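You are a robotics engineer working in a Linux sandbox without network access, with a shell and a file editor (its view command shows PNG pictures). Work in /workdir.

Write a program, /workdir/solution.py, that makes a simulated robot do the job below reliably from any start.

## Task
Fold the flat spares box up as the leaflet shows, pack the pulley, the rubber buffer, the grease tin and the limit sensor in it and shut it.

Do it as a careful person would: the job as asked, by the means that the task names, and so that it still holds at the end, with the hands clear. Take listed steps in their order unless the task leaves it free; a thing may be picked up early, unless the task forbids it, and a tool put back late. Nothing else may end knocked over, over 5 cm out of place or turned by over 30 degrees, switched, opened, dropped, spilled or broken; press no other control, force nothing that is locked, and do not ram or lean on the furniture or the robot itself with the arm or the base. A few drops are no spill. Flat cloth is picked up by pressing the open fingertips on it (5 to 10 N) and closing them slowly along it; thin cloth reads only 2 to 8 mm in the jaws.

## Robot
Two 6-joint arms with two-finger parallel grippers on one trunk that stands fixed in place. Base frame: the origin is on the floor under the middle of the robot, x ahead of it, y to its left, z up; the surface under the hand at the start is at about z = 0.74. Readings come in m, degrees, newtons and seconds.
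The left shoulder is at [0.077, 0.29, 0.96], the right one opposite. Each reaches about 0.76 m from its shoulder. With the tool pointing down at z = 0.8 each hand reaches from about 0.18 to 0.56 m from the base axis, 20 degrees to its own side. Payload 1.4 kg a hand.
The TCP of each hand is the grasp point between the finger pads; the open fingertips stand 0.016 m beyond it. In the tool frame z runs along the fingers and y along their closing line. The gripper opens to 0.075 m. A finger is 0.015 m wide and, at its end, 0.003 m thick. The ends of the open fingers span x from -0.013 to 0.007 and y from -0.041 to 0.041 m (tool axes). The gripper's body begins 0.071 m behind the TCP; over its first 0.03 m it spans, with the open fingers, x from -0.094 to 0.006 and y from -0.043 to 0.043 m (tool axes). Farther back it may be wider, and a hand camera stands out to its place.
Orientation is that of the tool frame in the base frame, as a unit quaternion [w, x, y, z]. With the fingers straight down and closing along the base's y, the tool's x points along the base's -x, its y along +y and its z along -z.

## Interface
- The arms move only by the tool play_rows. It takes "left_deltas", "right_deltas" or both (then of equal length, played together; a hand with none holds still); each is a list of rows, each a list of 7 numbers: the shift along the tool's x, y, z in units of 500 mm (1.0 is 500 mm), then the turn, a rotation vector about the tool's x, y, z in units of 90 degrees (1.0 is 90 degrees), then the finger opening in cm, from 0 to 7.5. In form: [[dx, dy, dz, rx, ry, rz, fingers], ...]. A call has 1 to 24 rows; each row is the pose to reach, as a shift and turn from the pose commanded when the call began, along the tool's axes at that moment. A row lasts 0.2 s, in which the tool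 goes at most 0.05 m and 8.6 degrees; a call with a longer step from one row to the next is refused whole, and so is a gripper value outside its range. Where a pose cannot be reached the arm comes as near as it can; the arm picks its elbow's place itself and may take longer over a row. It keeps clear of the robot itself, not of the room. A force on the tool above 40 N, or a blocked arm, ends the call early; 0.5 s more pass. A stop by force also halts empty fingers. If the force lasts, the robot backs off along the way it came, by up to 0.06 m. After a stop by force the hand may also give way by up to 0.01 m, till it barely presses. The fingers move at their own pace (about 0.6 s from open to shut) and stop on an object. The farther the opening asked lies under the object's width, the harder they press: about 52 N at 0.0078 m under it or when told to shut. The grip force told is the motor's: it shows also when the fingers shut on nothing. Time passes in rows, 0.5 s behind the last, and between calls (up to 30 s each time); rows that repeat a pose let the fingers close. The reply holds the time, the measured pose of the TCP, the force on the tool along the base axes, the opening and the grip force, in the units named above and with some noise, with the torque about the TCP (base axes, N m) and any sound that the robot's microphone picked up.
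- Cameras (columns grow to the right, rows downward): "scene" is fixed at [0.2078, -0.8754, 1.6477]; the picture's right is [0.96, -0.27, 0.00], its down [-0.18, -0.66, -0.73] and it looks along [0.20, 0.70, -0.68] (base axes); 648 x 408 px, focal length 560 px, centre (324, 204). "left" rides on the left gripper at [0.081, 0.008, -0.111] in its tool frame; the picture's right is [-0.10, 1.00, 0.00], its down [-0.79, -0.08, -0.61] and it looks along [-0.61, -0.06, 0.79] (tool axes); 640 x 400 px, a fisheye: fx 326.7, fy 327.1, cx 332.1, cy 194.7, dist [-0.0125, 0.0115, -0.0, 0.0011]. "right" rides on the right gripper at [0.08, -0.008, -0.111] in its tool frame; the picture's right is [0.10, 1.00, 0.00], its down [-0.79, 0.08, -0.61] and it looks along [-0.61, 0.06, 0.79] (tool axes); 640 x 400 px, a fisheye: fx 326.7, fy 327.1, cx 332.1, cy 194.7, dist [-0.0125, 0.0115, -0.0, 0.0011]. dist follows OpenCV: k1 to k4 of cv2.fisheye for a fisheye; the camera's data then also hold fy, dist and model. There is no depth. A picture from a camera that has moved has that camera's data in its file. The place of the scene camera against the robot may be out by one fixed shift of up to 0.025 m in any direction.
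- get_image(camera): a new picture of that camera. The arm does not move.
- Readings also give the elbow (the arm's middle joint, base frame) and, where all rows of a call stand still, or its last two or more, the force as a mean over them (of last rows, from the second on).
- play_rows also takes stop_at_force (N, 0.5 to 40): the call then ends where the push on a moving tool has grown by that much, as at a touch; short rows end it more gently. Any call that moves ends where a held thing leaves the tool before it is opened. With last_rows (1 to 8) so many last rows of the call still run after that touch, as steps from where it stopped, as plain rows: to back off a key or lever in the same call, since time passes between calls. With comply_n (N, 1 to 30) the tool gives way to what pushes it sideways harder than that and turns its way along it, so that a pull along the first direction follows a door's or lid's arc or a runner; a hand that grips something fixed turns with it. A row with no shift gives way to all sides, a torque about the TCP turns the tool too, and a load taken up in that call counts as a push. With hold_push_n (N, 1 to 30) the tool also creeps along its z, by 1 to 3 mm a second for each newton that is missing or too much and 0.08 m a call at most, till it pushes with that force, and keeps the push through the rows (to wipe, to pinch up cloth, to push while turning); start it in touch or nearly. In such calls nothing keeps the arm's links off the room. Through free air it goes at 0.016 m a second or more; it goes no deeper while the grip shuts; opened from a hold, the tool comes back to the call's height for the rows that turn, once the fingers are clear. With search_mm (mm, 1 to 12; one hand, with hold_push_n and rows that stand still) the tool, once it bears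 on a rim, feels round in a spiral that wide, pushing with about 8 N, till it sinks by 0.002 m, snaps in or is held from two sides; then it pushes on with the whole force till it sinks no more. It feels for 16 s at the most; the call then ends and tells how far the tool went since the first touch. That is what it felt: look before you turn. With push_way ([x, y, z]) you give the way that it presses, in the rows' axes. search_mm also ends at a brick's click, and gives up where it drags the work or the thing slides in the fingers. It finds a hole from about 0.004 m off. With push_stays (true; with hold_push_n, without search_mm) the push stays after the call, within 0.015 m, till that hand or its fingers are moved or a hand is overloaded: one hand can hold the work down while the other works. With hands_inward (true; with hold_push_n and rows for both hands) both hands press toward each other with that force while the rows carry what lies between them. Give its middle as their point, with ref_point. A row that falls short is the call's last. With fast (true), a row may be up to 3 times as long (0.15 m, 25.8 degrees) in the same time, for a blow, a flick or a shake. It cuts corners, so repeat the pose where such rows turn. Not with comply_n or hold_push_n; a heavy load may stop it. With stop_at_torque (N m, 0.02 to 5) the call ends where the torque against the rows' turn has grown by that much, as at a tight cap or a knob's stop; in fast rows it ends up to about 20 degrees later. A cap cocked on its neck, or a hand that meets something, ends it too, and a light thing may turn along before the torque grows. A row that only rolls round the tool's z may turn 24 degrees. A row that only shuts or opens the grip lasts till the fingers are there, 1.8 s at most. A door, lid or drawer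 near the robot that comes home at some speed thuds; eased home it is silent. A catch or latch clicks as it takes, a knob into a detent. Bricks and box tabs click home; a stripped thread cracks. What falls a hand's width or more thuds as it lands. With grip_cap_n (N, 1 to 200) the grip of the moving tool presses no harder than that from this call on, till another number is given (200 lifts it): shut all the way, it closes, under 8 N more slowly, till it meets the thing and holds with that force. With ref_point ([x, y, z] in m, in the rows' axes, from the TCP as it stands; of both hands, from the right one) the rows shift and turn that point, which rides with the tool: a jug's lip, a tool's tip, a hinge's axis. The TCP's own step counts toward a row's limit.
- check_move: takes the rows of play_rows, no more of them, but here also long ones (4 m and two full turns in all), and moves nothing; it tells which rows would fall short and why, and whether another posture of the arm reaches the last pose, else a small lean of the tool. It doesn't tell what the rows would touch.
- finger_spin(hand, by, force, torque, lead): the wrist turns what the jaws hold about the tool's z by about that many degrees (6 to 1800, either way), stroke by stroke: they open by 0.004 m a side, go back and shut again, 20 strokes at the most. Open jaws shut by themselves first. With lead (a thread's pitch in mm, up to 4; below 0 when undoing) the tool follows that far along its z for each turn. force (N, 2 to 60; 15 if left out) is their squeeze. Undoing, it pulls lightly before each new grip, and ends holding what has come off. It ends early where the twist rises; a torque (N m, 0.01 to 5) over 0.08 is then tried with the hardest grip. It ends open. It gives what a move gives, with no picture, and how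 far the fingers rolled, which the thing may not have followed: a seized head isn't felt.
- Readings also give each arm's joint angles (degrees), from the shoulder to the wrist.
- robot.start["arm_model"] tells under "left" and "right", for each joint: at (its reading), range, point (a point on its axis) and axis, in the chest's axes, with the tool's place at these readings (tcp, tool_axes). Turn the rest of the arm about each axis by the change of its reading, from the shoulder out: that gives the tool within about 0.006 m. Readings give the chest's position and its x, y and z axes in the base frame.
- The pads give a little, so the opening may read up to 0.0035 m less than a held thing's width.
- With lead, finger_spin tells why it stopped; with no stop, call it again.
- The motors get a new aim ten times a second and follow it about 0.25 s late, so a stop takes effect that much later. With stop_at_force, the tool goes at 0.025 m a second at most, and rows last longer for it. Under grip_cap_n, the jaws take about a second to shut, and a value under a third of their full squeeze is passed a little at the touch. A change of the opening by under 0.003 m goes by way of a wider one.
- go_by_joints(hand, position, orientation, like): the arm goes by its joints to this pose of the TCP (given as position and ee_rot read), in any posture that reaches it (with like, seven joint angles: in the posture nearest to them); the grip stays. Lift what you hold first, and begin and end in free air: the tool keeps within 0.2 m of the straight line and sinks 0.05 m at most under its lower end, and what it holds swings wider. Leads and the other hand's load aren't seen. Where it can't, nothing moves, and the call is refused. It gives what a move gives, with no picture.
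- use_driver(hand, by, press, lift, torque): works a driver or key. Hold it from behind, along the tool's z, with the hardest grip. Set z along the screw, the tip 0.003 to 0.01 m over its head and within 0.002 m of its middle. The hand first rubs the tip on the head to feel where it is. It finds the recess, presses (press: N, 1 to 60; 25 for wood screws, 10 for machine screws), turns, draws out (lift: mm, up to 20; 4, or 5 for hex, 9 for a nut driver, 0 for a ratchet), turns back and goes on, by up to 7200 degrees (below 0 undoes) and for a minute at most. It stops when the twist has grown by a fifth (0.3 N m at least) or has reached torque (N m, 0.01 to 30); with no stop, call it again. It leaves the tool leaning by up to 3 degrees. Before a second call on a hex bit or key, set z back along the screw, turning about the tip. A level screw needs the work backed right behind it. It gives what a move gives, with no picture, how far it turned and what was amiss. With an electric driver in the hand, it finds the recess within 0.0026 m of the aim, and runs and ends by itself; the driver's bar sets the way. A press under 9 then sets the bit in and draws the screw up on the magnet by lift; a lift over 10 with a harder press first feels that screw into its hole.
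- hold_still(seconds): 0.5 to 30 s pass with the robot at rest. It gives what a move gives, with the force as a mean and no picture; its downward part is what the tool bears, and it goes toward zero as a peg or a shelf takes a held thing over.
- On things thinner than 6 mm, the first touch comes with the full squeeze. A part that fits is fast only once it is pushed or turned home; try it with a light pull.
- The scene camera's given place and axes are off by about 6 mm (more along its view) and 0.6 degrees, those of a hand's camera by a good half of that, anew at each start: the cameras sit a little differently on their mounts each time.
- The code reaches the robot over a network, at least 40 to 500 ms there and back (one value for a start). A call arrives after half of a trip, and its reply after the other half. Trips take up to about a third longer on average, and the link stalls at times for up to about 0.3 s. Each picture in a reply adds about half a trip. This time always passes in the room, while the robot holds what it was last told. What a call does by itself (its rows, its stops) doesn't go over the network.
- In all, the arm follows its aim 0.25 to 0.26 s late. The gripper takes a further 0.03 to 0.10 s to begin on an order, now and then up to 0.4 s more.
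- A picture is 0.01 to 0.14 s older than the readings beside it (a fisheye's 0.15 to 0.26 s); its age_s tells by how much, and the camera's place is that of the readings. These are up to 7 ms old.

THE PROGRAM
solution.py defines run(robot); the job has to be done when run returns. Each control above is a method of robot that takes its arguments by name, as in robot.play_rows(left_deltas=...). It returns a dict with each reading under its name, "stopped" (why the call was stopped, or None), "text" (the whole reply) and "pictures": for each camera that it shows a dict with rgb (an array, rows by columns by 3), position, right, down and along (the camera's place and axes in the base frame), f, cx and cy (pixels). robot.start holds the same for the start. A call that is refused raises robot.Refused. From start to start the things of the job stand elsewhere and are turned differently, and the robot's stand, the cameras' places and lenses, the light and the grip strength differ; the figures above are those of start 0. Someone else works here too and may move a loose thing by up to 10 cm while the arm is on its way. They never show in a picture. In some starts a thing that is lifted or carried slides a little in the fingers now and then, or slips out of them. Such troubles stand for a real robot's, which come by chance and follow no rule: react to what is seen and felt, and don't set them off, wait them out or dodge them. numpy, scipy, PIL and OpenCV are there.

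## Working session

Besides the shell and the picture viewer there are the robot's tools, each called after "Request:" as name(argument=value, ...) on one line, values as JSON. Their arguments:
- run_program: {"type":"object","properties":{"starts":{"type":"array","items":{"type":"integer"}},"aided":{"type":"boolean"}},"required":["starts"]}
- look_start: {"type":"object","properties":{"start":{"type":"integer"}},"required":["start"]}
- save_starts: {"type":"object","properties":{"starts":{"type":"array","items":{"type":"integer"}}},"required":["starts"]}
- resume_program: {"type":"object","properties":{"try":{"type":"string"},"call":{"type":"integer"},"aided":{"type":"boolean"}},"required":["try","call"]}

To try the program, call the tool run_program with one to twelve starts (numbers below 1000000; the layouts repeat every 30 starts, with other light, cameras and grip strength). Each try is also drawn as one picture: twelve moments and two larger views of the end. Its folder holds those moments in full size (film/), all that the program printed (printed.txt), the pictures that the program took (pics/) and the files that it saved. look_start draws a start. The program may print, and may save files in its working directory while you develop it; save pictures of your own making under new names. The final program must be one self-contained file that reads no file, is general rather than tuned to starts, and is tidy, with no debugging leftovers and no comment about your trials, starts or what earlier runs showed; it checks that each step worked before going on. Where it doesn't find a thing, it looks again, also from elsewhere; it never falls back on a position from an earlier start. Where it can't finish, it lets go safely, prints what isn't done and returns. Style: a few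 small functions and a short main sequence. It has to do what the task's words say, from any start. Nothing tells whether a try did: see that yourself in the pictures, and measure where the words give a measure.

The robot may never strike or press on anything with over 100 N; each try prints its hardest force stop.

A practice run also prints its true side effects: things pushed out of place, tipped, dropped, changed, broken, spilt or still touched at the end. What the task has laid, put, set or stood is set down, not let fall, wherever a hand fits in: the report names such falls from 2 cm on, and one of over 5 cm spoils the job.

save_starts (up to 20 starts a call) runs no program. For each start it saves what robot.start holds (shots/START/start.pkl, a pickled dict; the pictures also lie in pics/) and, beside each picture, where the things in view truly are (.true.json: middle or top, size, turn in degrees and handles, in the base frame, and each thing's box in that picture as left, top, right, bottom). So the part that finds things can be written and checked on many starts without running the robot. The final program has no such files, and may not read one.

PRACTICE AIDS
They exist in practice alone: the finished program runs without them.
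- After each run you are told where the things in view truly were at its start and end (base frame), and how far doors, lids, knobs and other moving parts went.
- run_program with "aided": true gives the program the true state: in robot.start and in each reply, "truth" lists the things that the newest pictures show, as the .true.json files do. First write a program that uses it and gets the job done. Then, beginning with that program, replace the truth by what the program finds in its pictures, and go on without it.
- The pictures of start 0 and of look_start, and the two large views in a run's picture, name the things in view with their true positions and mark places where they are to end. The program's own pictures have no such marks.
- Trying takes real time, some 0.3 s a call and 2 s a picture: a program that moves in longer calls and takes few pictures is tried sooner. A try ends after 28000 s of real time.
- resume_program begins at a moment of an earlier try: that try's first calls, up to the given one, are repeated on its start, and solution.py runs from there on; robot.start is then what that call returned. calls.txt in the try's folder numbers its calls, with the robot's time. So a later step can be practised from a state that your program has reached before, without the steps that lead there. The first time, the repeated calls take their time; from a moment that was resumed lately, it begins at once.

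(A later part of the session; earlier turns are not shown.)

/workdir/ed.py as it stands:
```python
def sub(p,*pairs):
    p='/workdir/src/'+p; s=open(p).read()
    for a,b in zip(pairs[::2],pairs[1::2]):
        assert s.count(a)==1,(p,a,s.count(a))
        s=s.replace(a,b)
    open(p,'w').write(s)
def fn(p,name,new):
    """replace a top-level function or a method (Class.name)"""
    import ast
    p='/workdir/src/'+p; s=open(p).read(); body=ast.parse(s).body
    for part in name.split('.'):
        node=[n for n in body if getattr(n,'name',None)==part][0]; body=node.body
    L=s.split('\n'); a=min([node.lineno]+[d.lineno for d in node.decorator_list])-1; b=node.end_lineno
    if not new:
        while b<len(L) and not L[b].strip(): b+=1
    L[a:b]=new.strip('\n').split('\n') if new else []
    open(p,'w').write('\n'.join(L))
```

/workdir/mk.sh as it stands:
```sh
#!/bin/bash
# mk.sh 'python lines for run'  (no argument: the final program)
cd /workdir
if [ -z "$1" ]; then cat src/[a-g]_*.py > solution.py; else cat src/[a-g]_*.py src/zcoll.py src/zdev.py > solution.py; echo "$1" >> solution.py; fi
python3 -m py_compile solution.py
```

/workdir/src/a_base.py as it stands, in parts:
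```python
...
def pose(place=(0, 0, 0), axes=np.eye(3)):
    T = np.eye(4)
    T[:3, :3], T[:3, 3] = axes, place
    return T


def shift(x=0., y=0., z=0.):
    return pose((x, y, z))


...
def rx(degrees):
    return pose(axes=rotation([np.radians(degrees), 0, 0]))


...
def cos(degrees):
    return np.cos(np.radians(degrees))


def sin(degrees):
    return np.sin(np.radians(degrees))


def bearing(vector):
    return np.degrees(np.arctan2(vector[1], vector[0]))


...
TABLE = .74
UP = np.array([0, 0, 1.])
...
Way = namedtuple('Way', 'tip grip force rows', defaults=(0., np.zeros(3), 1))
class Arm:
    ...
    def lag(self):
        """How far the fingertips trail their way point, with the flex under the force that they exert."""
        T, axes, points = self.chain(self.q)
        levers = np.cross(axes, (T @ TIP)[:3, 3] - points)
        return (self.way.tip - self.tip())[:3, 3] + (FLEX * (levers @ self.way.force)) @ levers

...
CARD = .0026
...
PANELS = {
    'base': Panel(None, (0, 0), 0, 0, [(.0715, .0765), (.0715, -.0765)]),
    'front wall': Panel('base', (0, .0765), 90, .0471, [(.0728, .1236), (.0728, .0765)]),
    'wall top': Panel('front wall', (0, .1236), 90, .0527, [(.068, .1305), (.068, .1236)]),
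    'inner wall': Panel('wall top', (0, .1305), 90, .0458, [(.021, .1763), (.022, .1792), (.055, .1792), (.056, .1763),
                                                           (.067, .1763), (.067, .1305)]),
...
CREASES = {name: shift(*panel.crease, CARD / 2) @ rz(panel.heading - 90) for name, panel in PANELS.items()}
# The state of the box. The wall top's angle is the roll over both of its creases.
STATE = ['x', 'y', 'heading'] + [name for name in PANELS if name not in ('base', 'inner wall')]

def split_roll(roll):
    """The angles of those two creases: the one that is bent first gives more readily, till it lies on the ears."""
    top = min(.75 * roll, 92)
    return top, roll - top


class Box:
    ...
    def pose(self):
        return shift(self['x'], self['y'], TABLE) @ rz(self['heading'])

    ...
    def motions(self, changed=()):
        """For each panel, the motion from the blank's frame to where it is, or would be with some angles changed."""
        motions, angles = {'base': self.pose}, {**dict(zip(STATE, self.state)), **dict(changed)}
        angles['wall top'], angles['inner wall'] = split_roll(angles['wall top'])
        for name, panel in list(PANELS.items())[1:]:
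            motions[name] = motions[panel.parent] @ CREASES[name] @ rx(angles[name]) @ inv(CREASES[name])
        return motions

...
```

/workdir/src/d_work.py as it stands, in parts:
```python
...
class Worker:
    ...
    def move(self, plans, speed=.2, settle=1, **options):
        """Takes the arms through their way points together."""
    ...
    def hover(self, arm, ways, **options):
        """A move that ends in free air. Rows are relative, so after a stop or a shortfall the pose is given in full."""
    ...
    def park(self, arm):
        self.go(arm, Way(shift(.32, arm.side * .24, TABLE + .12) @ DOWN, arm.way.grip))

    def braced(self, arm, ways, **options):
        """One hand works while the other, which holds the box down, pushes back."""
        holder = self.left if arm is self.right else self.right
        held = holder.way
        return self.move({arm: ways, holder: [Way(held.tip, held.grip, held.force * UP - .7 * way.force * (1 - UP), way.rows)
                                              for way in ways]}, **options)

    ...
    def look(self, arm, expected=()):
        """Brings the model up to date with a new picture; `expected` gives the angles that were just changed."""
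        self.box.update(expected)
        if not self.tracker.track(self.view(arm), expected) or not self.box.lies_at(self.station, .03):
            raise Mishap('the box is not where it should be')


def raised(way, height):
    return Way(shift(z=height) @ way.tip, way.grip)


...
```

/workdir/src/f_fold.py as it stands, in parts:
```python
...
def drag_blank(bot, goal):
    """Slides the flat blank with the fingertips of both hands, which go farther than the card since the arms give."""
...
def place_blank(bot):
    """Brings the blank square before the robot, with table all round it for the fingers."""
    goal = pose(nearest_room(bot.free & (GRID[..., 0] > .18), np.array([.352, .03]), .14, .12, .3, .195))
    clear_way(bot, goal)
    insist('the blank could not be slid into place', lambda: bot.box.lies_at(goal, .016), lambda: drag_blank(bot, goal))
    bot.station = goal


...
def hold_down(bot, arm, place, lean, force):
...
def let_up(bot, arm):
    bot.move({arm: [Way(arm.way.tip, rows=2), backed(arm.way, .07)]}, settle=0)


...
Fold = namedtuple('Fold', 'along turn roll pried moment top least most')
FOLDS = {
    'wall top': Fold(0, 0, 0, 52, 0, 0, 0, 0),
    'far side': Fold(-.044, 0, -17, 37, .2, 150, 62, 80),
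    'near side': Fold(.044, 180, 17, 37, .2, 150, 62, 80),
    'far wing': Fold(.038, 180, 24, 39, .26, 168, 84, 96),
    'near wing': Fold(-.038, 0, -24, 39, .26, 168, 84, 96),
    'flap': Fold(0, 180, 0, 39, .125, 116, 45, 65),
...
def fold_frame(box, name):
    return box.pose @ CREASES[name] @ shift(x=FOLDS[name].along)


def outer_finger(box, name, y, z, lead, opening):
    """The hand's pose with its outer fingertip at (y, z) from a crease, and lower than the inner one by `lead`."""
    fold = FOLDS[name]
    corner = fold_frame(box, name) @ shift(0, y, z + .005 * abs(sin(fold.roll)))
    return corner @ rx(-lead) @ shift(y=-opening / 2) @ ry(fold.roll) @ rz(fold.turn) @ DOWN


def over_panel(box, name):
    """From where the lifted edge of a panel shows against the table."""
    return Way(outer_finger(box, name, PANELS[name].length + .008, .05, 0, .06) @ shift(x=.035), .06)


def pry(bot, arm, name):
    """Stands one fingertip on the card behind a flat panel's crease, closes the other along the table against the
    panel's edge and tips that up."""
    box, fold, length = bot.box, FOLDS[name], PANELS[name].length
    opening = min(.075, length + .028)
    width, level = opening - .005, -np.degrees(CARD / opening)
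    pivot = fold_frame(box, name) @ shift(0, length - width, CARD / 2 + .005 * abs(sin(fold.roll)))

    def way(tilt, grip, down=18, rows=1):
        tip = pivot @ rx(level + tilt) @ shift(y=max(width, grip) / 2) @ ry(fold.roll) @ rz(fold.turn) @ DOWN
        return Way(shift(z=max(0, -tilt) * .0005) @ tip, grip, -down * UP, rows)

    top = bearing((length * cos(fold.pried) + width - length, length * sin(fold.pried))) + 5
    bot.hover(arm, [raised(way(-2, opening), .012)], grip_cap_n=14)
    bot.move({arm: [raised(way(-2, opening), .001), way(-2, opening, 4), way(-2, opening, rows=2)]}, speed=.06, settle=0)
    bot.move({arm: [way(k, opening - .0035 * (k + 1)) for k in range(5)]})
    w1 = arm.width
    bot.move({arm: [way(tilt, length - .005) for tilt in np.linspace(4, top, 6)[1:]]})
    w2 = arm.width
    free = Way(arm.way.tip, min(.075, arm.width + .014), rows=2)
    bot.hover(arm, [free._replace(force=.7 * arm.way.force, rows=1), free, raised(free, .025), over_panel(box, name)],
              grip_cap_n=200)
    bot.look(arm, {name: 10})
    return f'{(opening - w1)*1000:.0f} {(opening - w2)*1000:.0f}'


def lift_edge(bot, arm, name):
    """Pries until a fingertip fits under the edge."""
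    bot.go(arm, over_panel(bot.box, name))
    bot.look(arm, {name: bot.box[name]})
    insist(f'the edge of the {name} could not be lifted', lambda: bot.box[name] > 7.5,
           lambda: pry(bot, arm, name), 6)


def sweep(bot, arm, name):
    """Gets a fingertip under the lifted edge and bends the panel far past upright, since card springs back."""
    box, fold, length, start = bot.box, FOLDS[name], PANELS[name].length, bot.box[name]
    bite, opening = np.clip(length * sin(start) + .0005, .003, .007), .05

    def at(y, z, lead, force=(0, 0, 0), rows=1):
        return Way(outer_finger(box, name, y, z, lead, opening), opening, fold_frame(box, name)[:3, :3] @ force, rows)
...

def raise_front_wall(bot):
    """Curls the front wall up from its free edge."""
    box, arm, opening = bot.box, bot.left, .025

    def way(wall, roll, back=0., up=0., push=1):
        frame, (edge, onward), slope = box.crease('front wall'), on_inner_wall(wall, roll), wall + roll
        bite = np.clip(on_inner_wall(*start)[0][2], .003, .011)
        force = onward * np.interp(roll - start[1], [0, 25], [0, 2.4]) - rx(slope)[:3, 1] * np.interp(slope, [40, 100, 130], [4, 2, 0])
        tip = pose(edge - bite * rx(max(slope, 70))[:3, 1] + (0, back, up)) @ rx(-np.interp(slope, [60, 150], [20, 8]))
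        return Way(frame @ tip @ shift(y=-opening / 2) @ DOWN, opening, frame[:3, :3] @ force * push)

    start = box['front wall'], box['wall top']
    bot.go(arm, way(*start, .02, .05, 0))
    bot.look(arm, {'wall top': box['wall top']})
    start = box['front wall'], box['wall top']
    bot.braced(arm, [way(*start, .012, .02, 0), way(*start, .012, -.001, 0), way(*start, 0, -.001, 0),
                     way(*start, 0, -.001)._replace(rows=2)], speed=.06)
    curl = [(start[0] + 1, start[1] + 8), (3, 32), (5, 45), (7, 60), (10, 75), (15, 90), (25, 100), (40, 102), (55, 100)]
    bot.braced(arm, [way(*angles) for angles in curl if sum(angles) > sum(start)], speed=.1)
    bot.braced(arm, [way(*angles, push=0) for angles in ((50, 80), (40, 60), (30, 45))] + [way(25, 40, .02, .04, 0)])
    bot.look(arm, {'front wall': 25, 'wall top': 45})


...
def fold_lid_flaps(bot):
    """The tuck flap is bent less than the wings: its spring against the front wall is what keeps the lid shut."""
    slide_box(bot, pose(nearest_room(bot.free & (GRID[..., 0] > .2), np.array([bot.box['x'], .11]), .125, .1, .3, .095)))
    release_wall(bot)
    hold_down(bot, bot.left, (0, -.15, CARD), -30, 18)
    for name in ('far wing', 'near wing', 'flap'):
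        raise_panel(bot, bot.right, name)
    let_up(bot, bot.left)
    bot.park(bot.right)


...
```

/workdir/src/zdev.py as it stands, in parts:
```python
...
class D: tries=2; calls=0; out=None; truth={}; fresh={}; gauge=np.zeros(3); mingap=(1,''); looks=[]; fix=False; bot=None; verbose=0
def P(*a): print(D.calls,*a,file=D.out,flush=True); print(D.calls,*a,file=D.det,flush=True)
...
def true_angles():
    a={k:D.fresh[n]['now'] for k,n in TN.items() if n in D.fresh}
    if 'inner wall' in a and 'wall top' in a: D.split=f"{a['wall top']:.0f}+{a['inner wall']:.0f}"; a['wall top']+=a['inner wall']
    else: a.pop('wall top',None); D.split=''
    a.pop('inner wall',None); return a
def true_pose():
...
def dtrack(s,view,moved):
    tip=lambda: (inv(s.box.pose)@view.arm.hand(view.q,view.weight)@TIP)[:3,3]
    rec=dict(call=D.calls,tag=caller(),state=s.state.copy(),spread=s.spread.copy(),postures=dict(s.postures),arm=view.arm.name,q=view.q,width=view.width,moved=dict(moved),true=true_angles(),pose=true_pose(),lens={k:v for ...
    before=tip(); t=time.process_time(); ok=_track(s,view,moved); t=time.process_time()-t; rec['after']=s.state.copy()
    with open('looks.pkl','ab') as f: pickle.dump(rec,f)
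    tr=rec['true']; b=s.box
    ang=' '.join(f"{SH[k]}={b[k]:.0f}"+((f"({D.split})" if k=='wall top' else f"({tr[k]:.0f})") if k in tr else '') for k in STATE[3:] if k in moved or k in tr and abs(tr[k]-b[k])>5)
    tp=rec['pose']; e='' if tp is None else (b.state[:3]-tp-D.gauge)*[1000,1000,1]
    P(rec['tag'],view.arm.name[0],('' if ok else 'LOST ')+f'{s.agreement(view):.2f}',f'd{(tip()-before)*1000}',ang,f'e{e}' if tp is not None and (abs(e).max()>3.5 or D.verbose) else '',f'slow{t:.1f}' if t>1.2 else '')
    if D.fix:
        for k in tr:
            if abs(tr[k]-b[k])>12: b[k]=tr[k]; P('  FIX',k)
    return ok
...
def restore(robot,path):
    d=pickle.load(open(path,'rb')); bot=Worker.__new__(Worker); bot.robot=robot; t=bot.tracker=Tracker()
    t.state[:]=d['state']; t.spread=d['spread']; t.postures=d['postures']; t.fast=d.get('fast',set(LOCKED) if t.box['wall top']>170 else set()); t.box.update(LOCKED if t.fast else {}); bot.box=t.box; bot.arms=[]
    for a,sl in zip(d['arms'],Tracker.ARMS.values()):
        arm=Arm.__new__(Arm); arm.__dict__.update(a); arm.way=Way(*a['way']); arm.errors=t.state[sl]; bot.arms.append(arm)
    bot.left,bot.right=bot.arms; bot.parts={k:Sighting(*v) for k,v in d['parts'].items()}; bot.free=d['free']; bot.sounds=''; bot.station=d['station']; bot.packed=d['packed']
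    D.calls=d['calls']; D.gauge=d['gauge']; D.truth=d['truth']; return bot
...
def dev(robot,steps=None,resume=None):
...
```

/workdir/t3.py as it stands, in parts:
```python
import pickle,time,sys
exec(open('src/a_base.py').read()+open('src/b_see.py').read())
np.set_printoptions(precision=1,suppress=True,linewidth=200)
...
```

View /workdir/v/g.png

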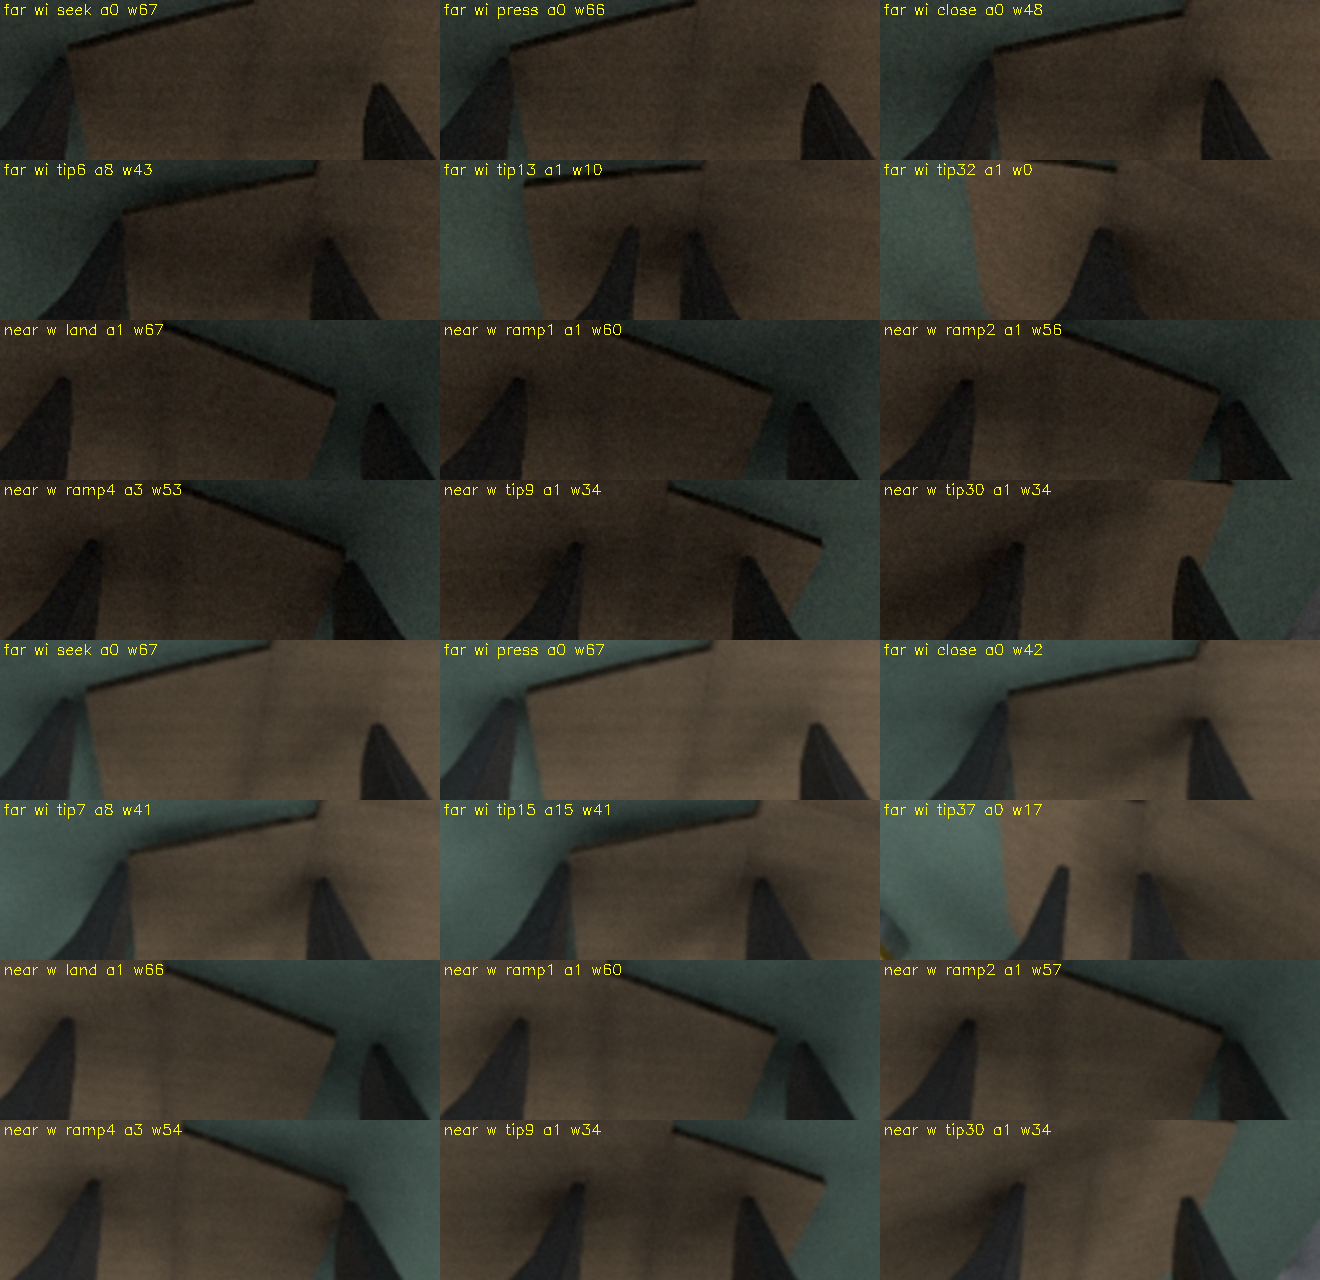

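```bash
cd /workdir; for r in 062 063 064 069 070 072 073 074 075 076 077 078 079; do for d in runs/${r}_*; do echo "${d##*/}: $(grep -E "raise_front|press_ridge|inspect|TR " $d/out.txt | grep -v '!' | sed -E 's/ [lr] [0-9.]+ d\[[^]]*\]//; s/raise_front_wall/rfw/; s/ (FS|NS|FFE|NFE|FBE|NBE)=[-0-9()]+//g; s/F \[[^]]*\]//; s/e?\[[^]]*\]//g' | tr -s ' ' | head -9 | tr '\n' ';' | cut -c1-420)"; done; done; for s in 7 12 17; do grep -E "roll_inner_wall|pinch_side" runs/082_start$s/det.txt | head -11 | sed 's/| [rR] .*//' | cut -c1-110; done
```

```text
062_start10: 108 rfw top=16(0+16) ;112 rfw front=20(27) top=53(6+41) ;112 == SAVE rfw cpu 12;115 TR up w55.0 g0 front=70 top=12 inner=68 ;117 TR over w45.4 g3 front=91 top=12 inner=74 ;123 TR far w45.4 g2 front=90 top=12 inner=76 ;127 TR near w45.1 g0 front=87 top=14 inner=84 ;129 TR 120 w39.5 g1 front=90 top=16 inner=103 ;132 TR 135 w34.4 g2 front=90 top=19 inner=115 ;
062_start17: 108 rfw top=16(-0+19) ;112 rfw front=18(28) top=57(4+44) ;112 == SAVE rfw cpu 12;115 TR up w54.6 g0 front=68 top=10 inner=75 ;117 TR over w45.9 g5 front=24 top=12 inner=77 ;123 TR far w44.8 g0 front=25 top=3 inner=44 ;127 TR near w44.8 g0 front=25 top=3 inner=44 ;130 TR 120 w40.6 g2 front=10 top=8 inner=64 ;132 TR 135 w33.9 g1 front=29 top=5 inner=50 ;
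062_start26: 107 rfw top=14(-0+15) ;111 rfw front=22(27) top=53(8+40) ;111 == SAVE rfw cpu 12;114 TR up w54.8 g0 front=72 top=15 inner=64 ;116 TR over w45.5 g4 front=92 top=15 inner=68 ;122 TR far w44.9 g1 front=90 top=18 inner=73 ;126 TR near w44.9 g1 front=88 top=18 inner=80 ;129 TR 120 w38.0 g1 front=89 top=18 inner=106 ;132 TR 135 w31.6 g5 front=90 top=18 inner=118 ;
062_start7: 107 rfw top=13(5+10) ;111 rfw front=22(25) top=50(34+13) ;111 == SAVE rfw cpu 12;114 TR up w54.8 g0 front=74 top=53 inner=20 ;116 TR over w45.3 g2 front=93 top=55 inner=24 ;122 TR far w45.0 g1 front=90 top=61 inner=24 ;126 TR near w45.0 g1 front=90 top=65 inner=25 ;128 TR 120 w40.0 g1 front=90 top=97 inner=26 ;130 TR 135 w33.8 g1 front=90 top=98 inner=34 ;
063_start17: 115 TR up w54.6 g0 front=71 top=10 inner=72 ;117 TR over w45.1 g2 front=90 top=10 inner=74 ;126 TR near w44.8 g0 front=84 top=12 inner=89 ;128 TR astride w22.7 g5 front=90 top=42 inner=118 ;130 TR pinch w8.4 g30 front=91 top=58 inner=122 ;132 TR down w8.7 g31 front=90 top=60 inner=119 ;135 TR again w12.9 g1 front=90 top=56 inner=118 ;137 TR down w8.7 g30 front=90 top=61 inner=119 ;140 TR again w12.9 g1 front=90 top=5
064_start17: 115 TR up w54.6 g0 front=70 top=10 inner=73 ;117 TR over w45.1 g2 front=90 top=10 inner=74 ;126 TR near w45.1 g0 front=84 top=12 inner=88 ;128 TR shift w21.0 g2 front=88 top=9 inner=98 ;130 TR rub w20.2 g10 front=90 top=10 inner=111 ;135 TR rub w20.2 g5 front=90 top=11 inner=122 ;139 TR rub w22.4 g1 front=90 top=24 inner=126 ;141 TR rub w21.0 g8 front=90 top=32 inner=128 ;143 TR rub w26.0 g8 front=90 top=25 inner=128
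069_start7: 111 rfw top=14(1+15) ;115 rfw front=26(26) top=52(9+40) ;118 TR in w30.2 g0 front=26 top=9 inner=40 ;120 TR shut w3.9 g52 front=23 top=24 inner=36 ;122 TR bent w3.6 g52 front=15 top=59 inner=33 ;125 inspect front=16(19) top=63(29+30) ;128 TR up w40.6 g0 front=71 top=30 inner=40 ;131 TR over w38.7 g1 front=89 top=36 inner=64 ;138 TR far w38.6 g1 front=86 top=45 inner=65 ;
070_start7: 111 rfw top=14(1+15) ;115 rfw front=27(27) top=51(9+40) ;118 TR in w30.2 g0 front=27 top=9 inner=40 ;120 TR shut w3.4 g52 front=23 top=18 inner=40 ;122 TR bent w3.3 g52 front=14 top=52 inner=40 ;125 inspect front=15(20) top=60(25+31) ;128 TR up w30.8 g1 front=69 top=30 inner=45 ;131 TR over w27.8 g2 front=90 top=34 inner=57 ;138 TR far w27.7 g1 front=89 top=39 inner=58 ;
072_start7: 111 rfw top=14(1+15) ;115 rfw front=26(27) top=52(10+39) ;120 TR over w41.1 g3 front=91 top=14 inner=62 ;130 TR near w40.7 g1 front=89 top=17 inner=64 ;132 TR roll135 w25.1 g3 front=89 top=23 inner=114 ;134 TR roll180 w10.4 g11 front=91 top=51 inner=123 ;137 TR pinch14 w11.1 g10 front=90 top=50 inner=123 ;139 TR down16 w8.9 g16 front=90 top=60 inner=119 ;143 TR pinch20 w8.3 g32 front=91 top=58 inner=122 ;
073_start7: 111 rfw top=14(1+15) ;115 rfw front=26(27) top=53(10+38) ;119 TR over w40.6 g5 front=88 top=15 inner=66 ;131 TR near w40.0 g1 front=87 top=18 inner=67 ;134 TR roll135 w24.9 g2 front=90 top=26 inner=112 ;136 TR released w24.8 g1 front=89 top=26 inner=115 ;140 TR pushed w23.8 g0 front=90 top=25 inner=124 ;142 TR lean w30.2 g6 front=90 top=29 inner=125 ;144 TR press14 w29.1 g3 front=90 top=32 inner=125 ;
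074_start7: 111 rfw top=14(1+15) ;115 rfw front=26(27) top=52(8+41) ;119 TR over w40.7 g6 front=88 top=13 inner=70 ;134 TR near w40.4 g1 front=86 top=16 inner=69 ;140 TR released w10.8 g4 front=90 top=55 inner=120 ;145 TR on w0.0 g40 front=90 top=56 inner=120 ;150 TR 10 w0.0 g40 front=90 top=56 inner=120 ;155 TR 22 w0.0 g39 front=90 top=56 inner=120 ;157 TR pinch w8.5 g26 front=91 top=59 inner=121 ;
075_start7: 111 rfw top=14(1+15) ;115 rfw front=27(27) top=52(8+40) ;120 TR over w40.5 g4 front=89 top=14 inner=68 ;130 TR near w40.0 g1 front=88 top=15 inner=68 ;135 TR released w11.4 g3 front=90 top=54 inner=121 ;140 TR on w0.0 g36 front=90 top=55 inner=120 ;144 TR 10 w0.0 g36 front=90 top=55 inner=120 ;149 TR 22 w0.0 g36 front=90 top=55 inner=120 ;151 TR pinch w9.0 g12 front=91 top=58 inner=121 ;
076_start7: 111 rfw top=14(1+15) ;115 rfw front=26(27) top=52(9+39) ;119 TR over w41.0 g6 front=88 top=15 inner=68 ;131 TR near w40.0 g1 front=86 top=19 inner=70 ;136 TR released w11.4 g3 front=90 top=54 inner=120 ;141 TR on w0.0 g40 front=90 top=55 inner=120 ;143 TR 10 w0.0 g40 front=90 top=56 inner=119 ;145 TR 22 w0.0 g40 front=90 top=66 inner=114 ;147 TR pinch w9.0 g28 front=90 top=66 inner=114 ;
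077_start7: 111 rfw top=14(1+15) ;115 rfw front=26(27) top=51(9+40) ;120 TR over w40.8 g4 front=90 top=13 inner=65 ;130 TR near w40.4 g1 front=89 top=16 inner=66 ;135 TR released w11.3 g5 front=90 top=54 inner=121 ;
078_start7: 111 rfw top=15(1+15) ;115 rfw front=27(26) top=51(8+41) ;119 TR over w41.3 g8 front=86 top=12 inner=72 ;131 TR near w40.0 g1 front=83 top=16 inner=75 ;135 TR released w11.6 g2 front=90 top=53 inner=121 ;140 TR on w0.0 g40 front=90 top=54 inner=120 ;144 TR 22 w0.0 g40 front=90 top=65 inner=114 ;148 TR 30 w0.0 g40 front=90 top=80 inner=100 ;152 TR pinch w9.3 g19 front=90 top=81 inner=100 ;
079_start17: 106 rfw top=13(2+15) ;110 rfw front=26(27) top=50(10+38) ;126 TR released w9.8 g12 front=91 top=56 inner=122 ;131 press_ridge top=180(53+118) ;133 TR on w0.0 g39 front=90 top=54 inner=118 ;137 TR 30 w0.0 g39 front=90 top=86 inner=94 ;141 TR loose w14.8 g1 front=89 top=90 inner=90 ;148 inspect front=92(89) top=180(89+90) ;152 TR seat w0.0 g39 front=90 top=90 inner=90 ;
126 roll_inner_wall | L [15 173 31] lag[3 -1 1] w41.3 F[-4 -2 2] want[0 0 0] 
127 roll_inner_wall | L [15 81 58] lag[3 3 -3] w41.3 F[1 4 -2] want[-0 4 0] 
128 roll_inner_wall | L [14 62 44] lag[4 2 -3] w41.1 F[-1 1 -0] want[-0 2 3] 
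130 pinch_side | l [14 63 44] lag[4 2 -3] w40.9 F[0 1 0] want[-0 2 3] 
131 pinch_side | l [14 63 44] lag[4 2 -3] w40.9 F[1 1 0] want[-0 2 3] 
132 pinch_side | l [14 63 44] lag[4 2 -3] w40.9 F[1 1 0] want[-0 2 3] 
133 roll_inner_wall | l [15 63 44] lag[3 1 -3] w40.9 F[1 1 0] want[-0 2 3] 
134 pinch_side | l [15 63 44] lag[3 1 -3] w40.9 F[0 1 0] want[-0 2 3] 
135 pinch_side | l [15 63 44] lag[3 1 -3] w40.9 F[-0 1 1] want[-0 2 3] 
136 pinch_side | l [15 63 44] lag[3 1 -2] w40.9 F[0 1 1] want[-0 2 3] 
137 roll_inner_wall | L [15 66 29] lag[4 6 -9] w15.8 F[3 -2 19] want[0 0 6] 
140 roll_inner_wall | L [16 176 29] lag[2 -1 -0] w41.2 F[-7 -1 3] want[0 0 0] 
141 roll_inner_wall | L [14 80 59] lag[4 4 -5] w41.2 F[6 4 1] want[0 4 0] 
142 roll_inner_wall | L [14 62 44] lag[4 3 -2] w40.9 F[-2 2 2] want[0 2 3] 
144 pinch_side | l [14 62 44] lag[4 2 -3] w40.6 F[1 1 1] want[0 2 3] 
145 pinch_side | l [14 62 44] lag[4 2 -3] w40.6 F[0 1 2] want[0 2 3] 
146 pinch_side | l [14 62 44] lag[4 2 -2] w40.6 F[0 1 1] want[0 2 3] 
147 roll_inner_wall | l [14 62 44] lag[4 2 -2] w40.6 F[1 1 2] want[0 2 3] 
148 pinch_side | l [14 62 44] lag[4 2 -2] w40.6 F[-0 1 1] want[0 2 3] 
149 pinch_side | l [14 62 44] lag[4 2 -2] w40.6 F[1 1 1] want[0 2 3] 
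150 pinch_side | l [14 62 43] lag[4 2 -2] w40.6 F[1 1 2] want[0 2 3] 
151 roll_inner_wall | L [18 66 29] lag[1 7 -9] w14.5 F[0 0 20] want[0 0 6] 
147 roll_inner_wall | L [17 168 42] lag[1 -0 1] w41.2 F[-6 -2 4] want[0 0 0] 
148 roll_inner_wall | L [15 79 58] lag[3 5 -3] w41.2 F[4 3 -2] want[0 4 0] 
149 roll_inner_wall | L [15 62 45] lag[3 3 -3] w41.4 F[1 5 2] want[0 2 3] 
151 pinch_side | l [15 61 45] lag[3 3 -3] w41.4 F[-0 2 2] want[0 2 3] 
152 pinch_side | l [15 61 45] lag[3 3 -3] w41.4 F[1 2 2] want[0 2 3] 
153 pinch_side | l [15 61 45] lag[3 3 -4] w41.4 F[1 2 2] want[0 2 3] 
154 roll_inner_wall | l [15 61 45] lag[3 3 -3] w41.4 F[1 2 2] want[0 2 3] 
155 pinch_side | l [15 61 45] lag[3 3 -3] w41.4 F[1 2 2] want[0 2 3] 
156 pinch_side | l [15 61 45] lag[3 3 -4] w41.4 F[1 2 2] want[0 2 3] 
157 pinch_side | l [17 61 45] lag[1 3 -4] w41.4 F[4 1 2] want[0 2 3] 
158   ! roll_inner_wall stopped in row 13 (left hand): the held thing left the tool; the commanded pose is now
```

```bash
cd /workdir; sed -i "s/'wall top'/'inner wall'/g" src/f_fold.py src/b_see.py; cat > /tmp/e.py <<'E'
from ed import *
sub('a_base.py',"""# The state of the box. The wall top's angle is the roll over both of its creases.
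STATE = ['x', 'y', 'heading'] + [name for name in PANELS if name not in ('base', 'inner wall')]""",
"""# The state of the box. The inner wall's angle is the roll over both creases of the wall top.
STATE = ['x', 'y', 'heading'] + [name for name in PANELS if name not in ('base', 'wall top')]""",
"split_roll(angles['wall top'])","split_roll(angles['inner wall'])")
fn('f_fold.py','pry','''
def pry(bot, arm, name):
    """Sets one fingertip against a flat panel's edge, slides the other over the card up to its crease, pinches and
    tips the edge up."""
    box, fold, length = bot.box, FOLDS[name], PANELS[name].length
    frame, opening = fold_frame(box, name), min(.075, length + .028)

    def way(gap, height, inward=0, down=0, rows=1):
        return Way(outer_finger(box, name, length + gap, height - CARD / 2, 5.5, opening), opening,
                   frame[:3, :3] @ (0, -inward, -down), rows)

    bot.hover(arm, [way(.009, .015)], grip_cap_n=11)
    height = .001
    for _ in range(4):
        bot.braced(arm, [way(.009, height + .003), way(.008, height), way(-.001, height, rows=2), way(0, height, 3, 0, 2)], speed=.06)
        gap = -arm.lag() @ frame[:3, 1]
        if abs(gap) < .004:
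            break
        height += .0008 * np.sign(gap)      # the finger stuck on the table, or went over the edge
        bot.braced(arm, [way(gap, height + .004)], settle=0)
    bot.braced(arm, [way(0, 0, 3, 2), way(0, 0, 3, 17, 2)], speed=.06)
    for down in (17, 13, 9):
        bot.move({arm: [way(0, 0, 2, down)._replace(grip=length + .001)]}, settle=3)
        if arm.width < length + .007:
            break
    width = arm.width
    pivot = frame @ shift(0, length - width - .001, CARD / 2)
    start = outer_finger(box, name, length, -CARD / 2, np.degrees(CARD / width), width)
    top = bearing((length * cos(fold.pried) + width - length, length * sin(fold.pried)))
    ways = [Way(pivot @ rx(angle) @ inv(pivot) @ start, 0, -17 * UP) for angle in np.linspace(4, top, 6)]
    bot.braced(arm, ways[:1], settle=0)
    w1 = arm.width
    bot.braced(arm, ways, grip_cap_n=22)
    w2 = arm.width
    free = Way(arm.way.tip, min(.075, arm.width + .014), rows=2)
    bot.hover(arm, [free._replace(force=.7 * arm.way.force, rows=1), free, raised(free, .025), over_panel(box, name)],
              grip_cap_n=200)
    bot.look(arm, {name: 8})
    return f'{(width - length)*1000:.0f}/{(w1 - length)*1000:.0f}/{(w2 - length)*1000:.0f} h{height*1000:.1f} g{gap*1000:.0f} N{down}'
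''')
sub('f_fold.py',"Fold(0, 0, 0, 52, 0","Fold(0, 0, 0, 42, 0","Fold(.038, 180","Fold(.033, 180","Fold(-.038, 0","Fold(-.033, 0","(0, -.15, CARD), -30, 18","(0, -.145, CARD), -30, 18")
sub('zdev.py',"""D.split=f"{a['wall top']:.0f}+{a['inner wall']:.0f}"; a['wall top']+=a['inner wall']
    else: a.pop('wall top',None); D.split=''
    a.pop('inner wall',None); return a""","""D.split=f"{a['wall top']:.0f}+{a['inner wall']:.0f}"; a['inner wall']+=a['wall top']
    else: a.pop('inner wall',None); D.split=''
    a.pop('wall top',None); return a""","if k=='wall top' else","if k=='inner wall' else","t.box['wall top']>170","t.box['inner wall']>170")
E
python3 /tmp/e.py; grep -n "wall top" src/*.py | cut -c1-140
cat > /tmp/exp.py <<'E'
def up(bot,arm,name):
    try: lift_edge(bot,arm,name)
    except Mishap as e: P('FAIL',e)
def test(bot):
    place_blank(bot)
    hold_down(bot, bot.right, (0, -.16, CARD), 15, 14); up(bot, bot.left, 'inner wall'); let_up(bot, bot.right)
    hold_down(bot, bot.right, (-.008, -.052, CARD), 21, 20)
    for name in ('far side', 'near side'): up(bot, bot.left, name)
    let_up(bot, bot.right)
    goal=pose((bot.box['x'],.09,TABLE)); drag_blank(bot,goal)
    bot.park(bot.right); hold_down(bot, bot.left, (0, -.145, CARD), -30, 18)
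    for name in ('far wing','near wing','flap'): up(bot,bot.right,name)
def run(robot): D.tries=1; dev(robot,[survey,test])
E
sed -i 's/lambda: pry(bot, arm, name), 6)/lambda: pry(bot, arm, name), 3)/' src/f_fold.py
./mk.sh "$(cat /tmp/exp.py)"
```

```text
src/a_base.py:222:    'wall top': Panel('front wall', (0, .1236), 90, .0527, [(.068, .1305), (.068, .1236)]),
src/a_base.py:223:    'inner wall': Panel('wall top', (0, .1305), 90, .0458, [(.021, .1763), (.022, .1792), (.055, .1792), (.056, .1763),
src/a_base.py:265:# The state of the box. The inner wall's angle is the roll over both creases of the wall top.
src/a_base.py:266:STATE = ['x', 'y', 'heading'] + [name for name in PANELS if name not in ('base', 'wall top')]
src/a_base.py:302:        angles['wall top'], angles['inner wall'] = split_roll(angles['inner wall'])
src/zdev.py:7:SH.update({'front wall':'front','far wing':'Fwing','near wing':'Nwing','back wall':'back','inner wall':'inner','wall top':'top
src/zdev.py:37:    if 'inner wall' in a and 'wall top' in a: D.split=f"{a['wall top']:.0f}+{a['inner wall']:.0f}"; a['inner wall']+=a['wall 
src/zdev.py:39:    a.pop('wall top',None); return a
src/zdev.py:130:def tr(bot,tag,arm=None,keys=('front wall','wall top','inner wall','far side','near side','far front ear','near front ear'))
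```

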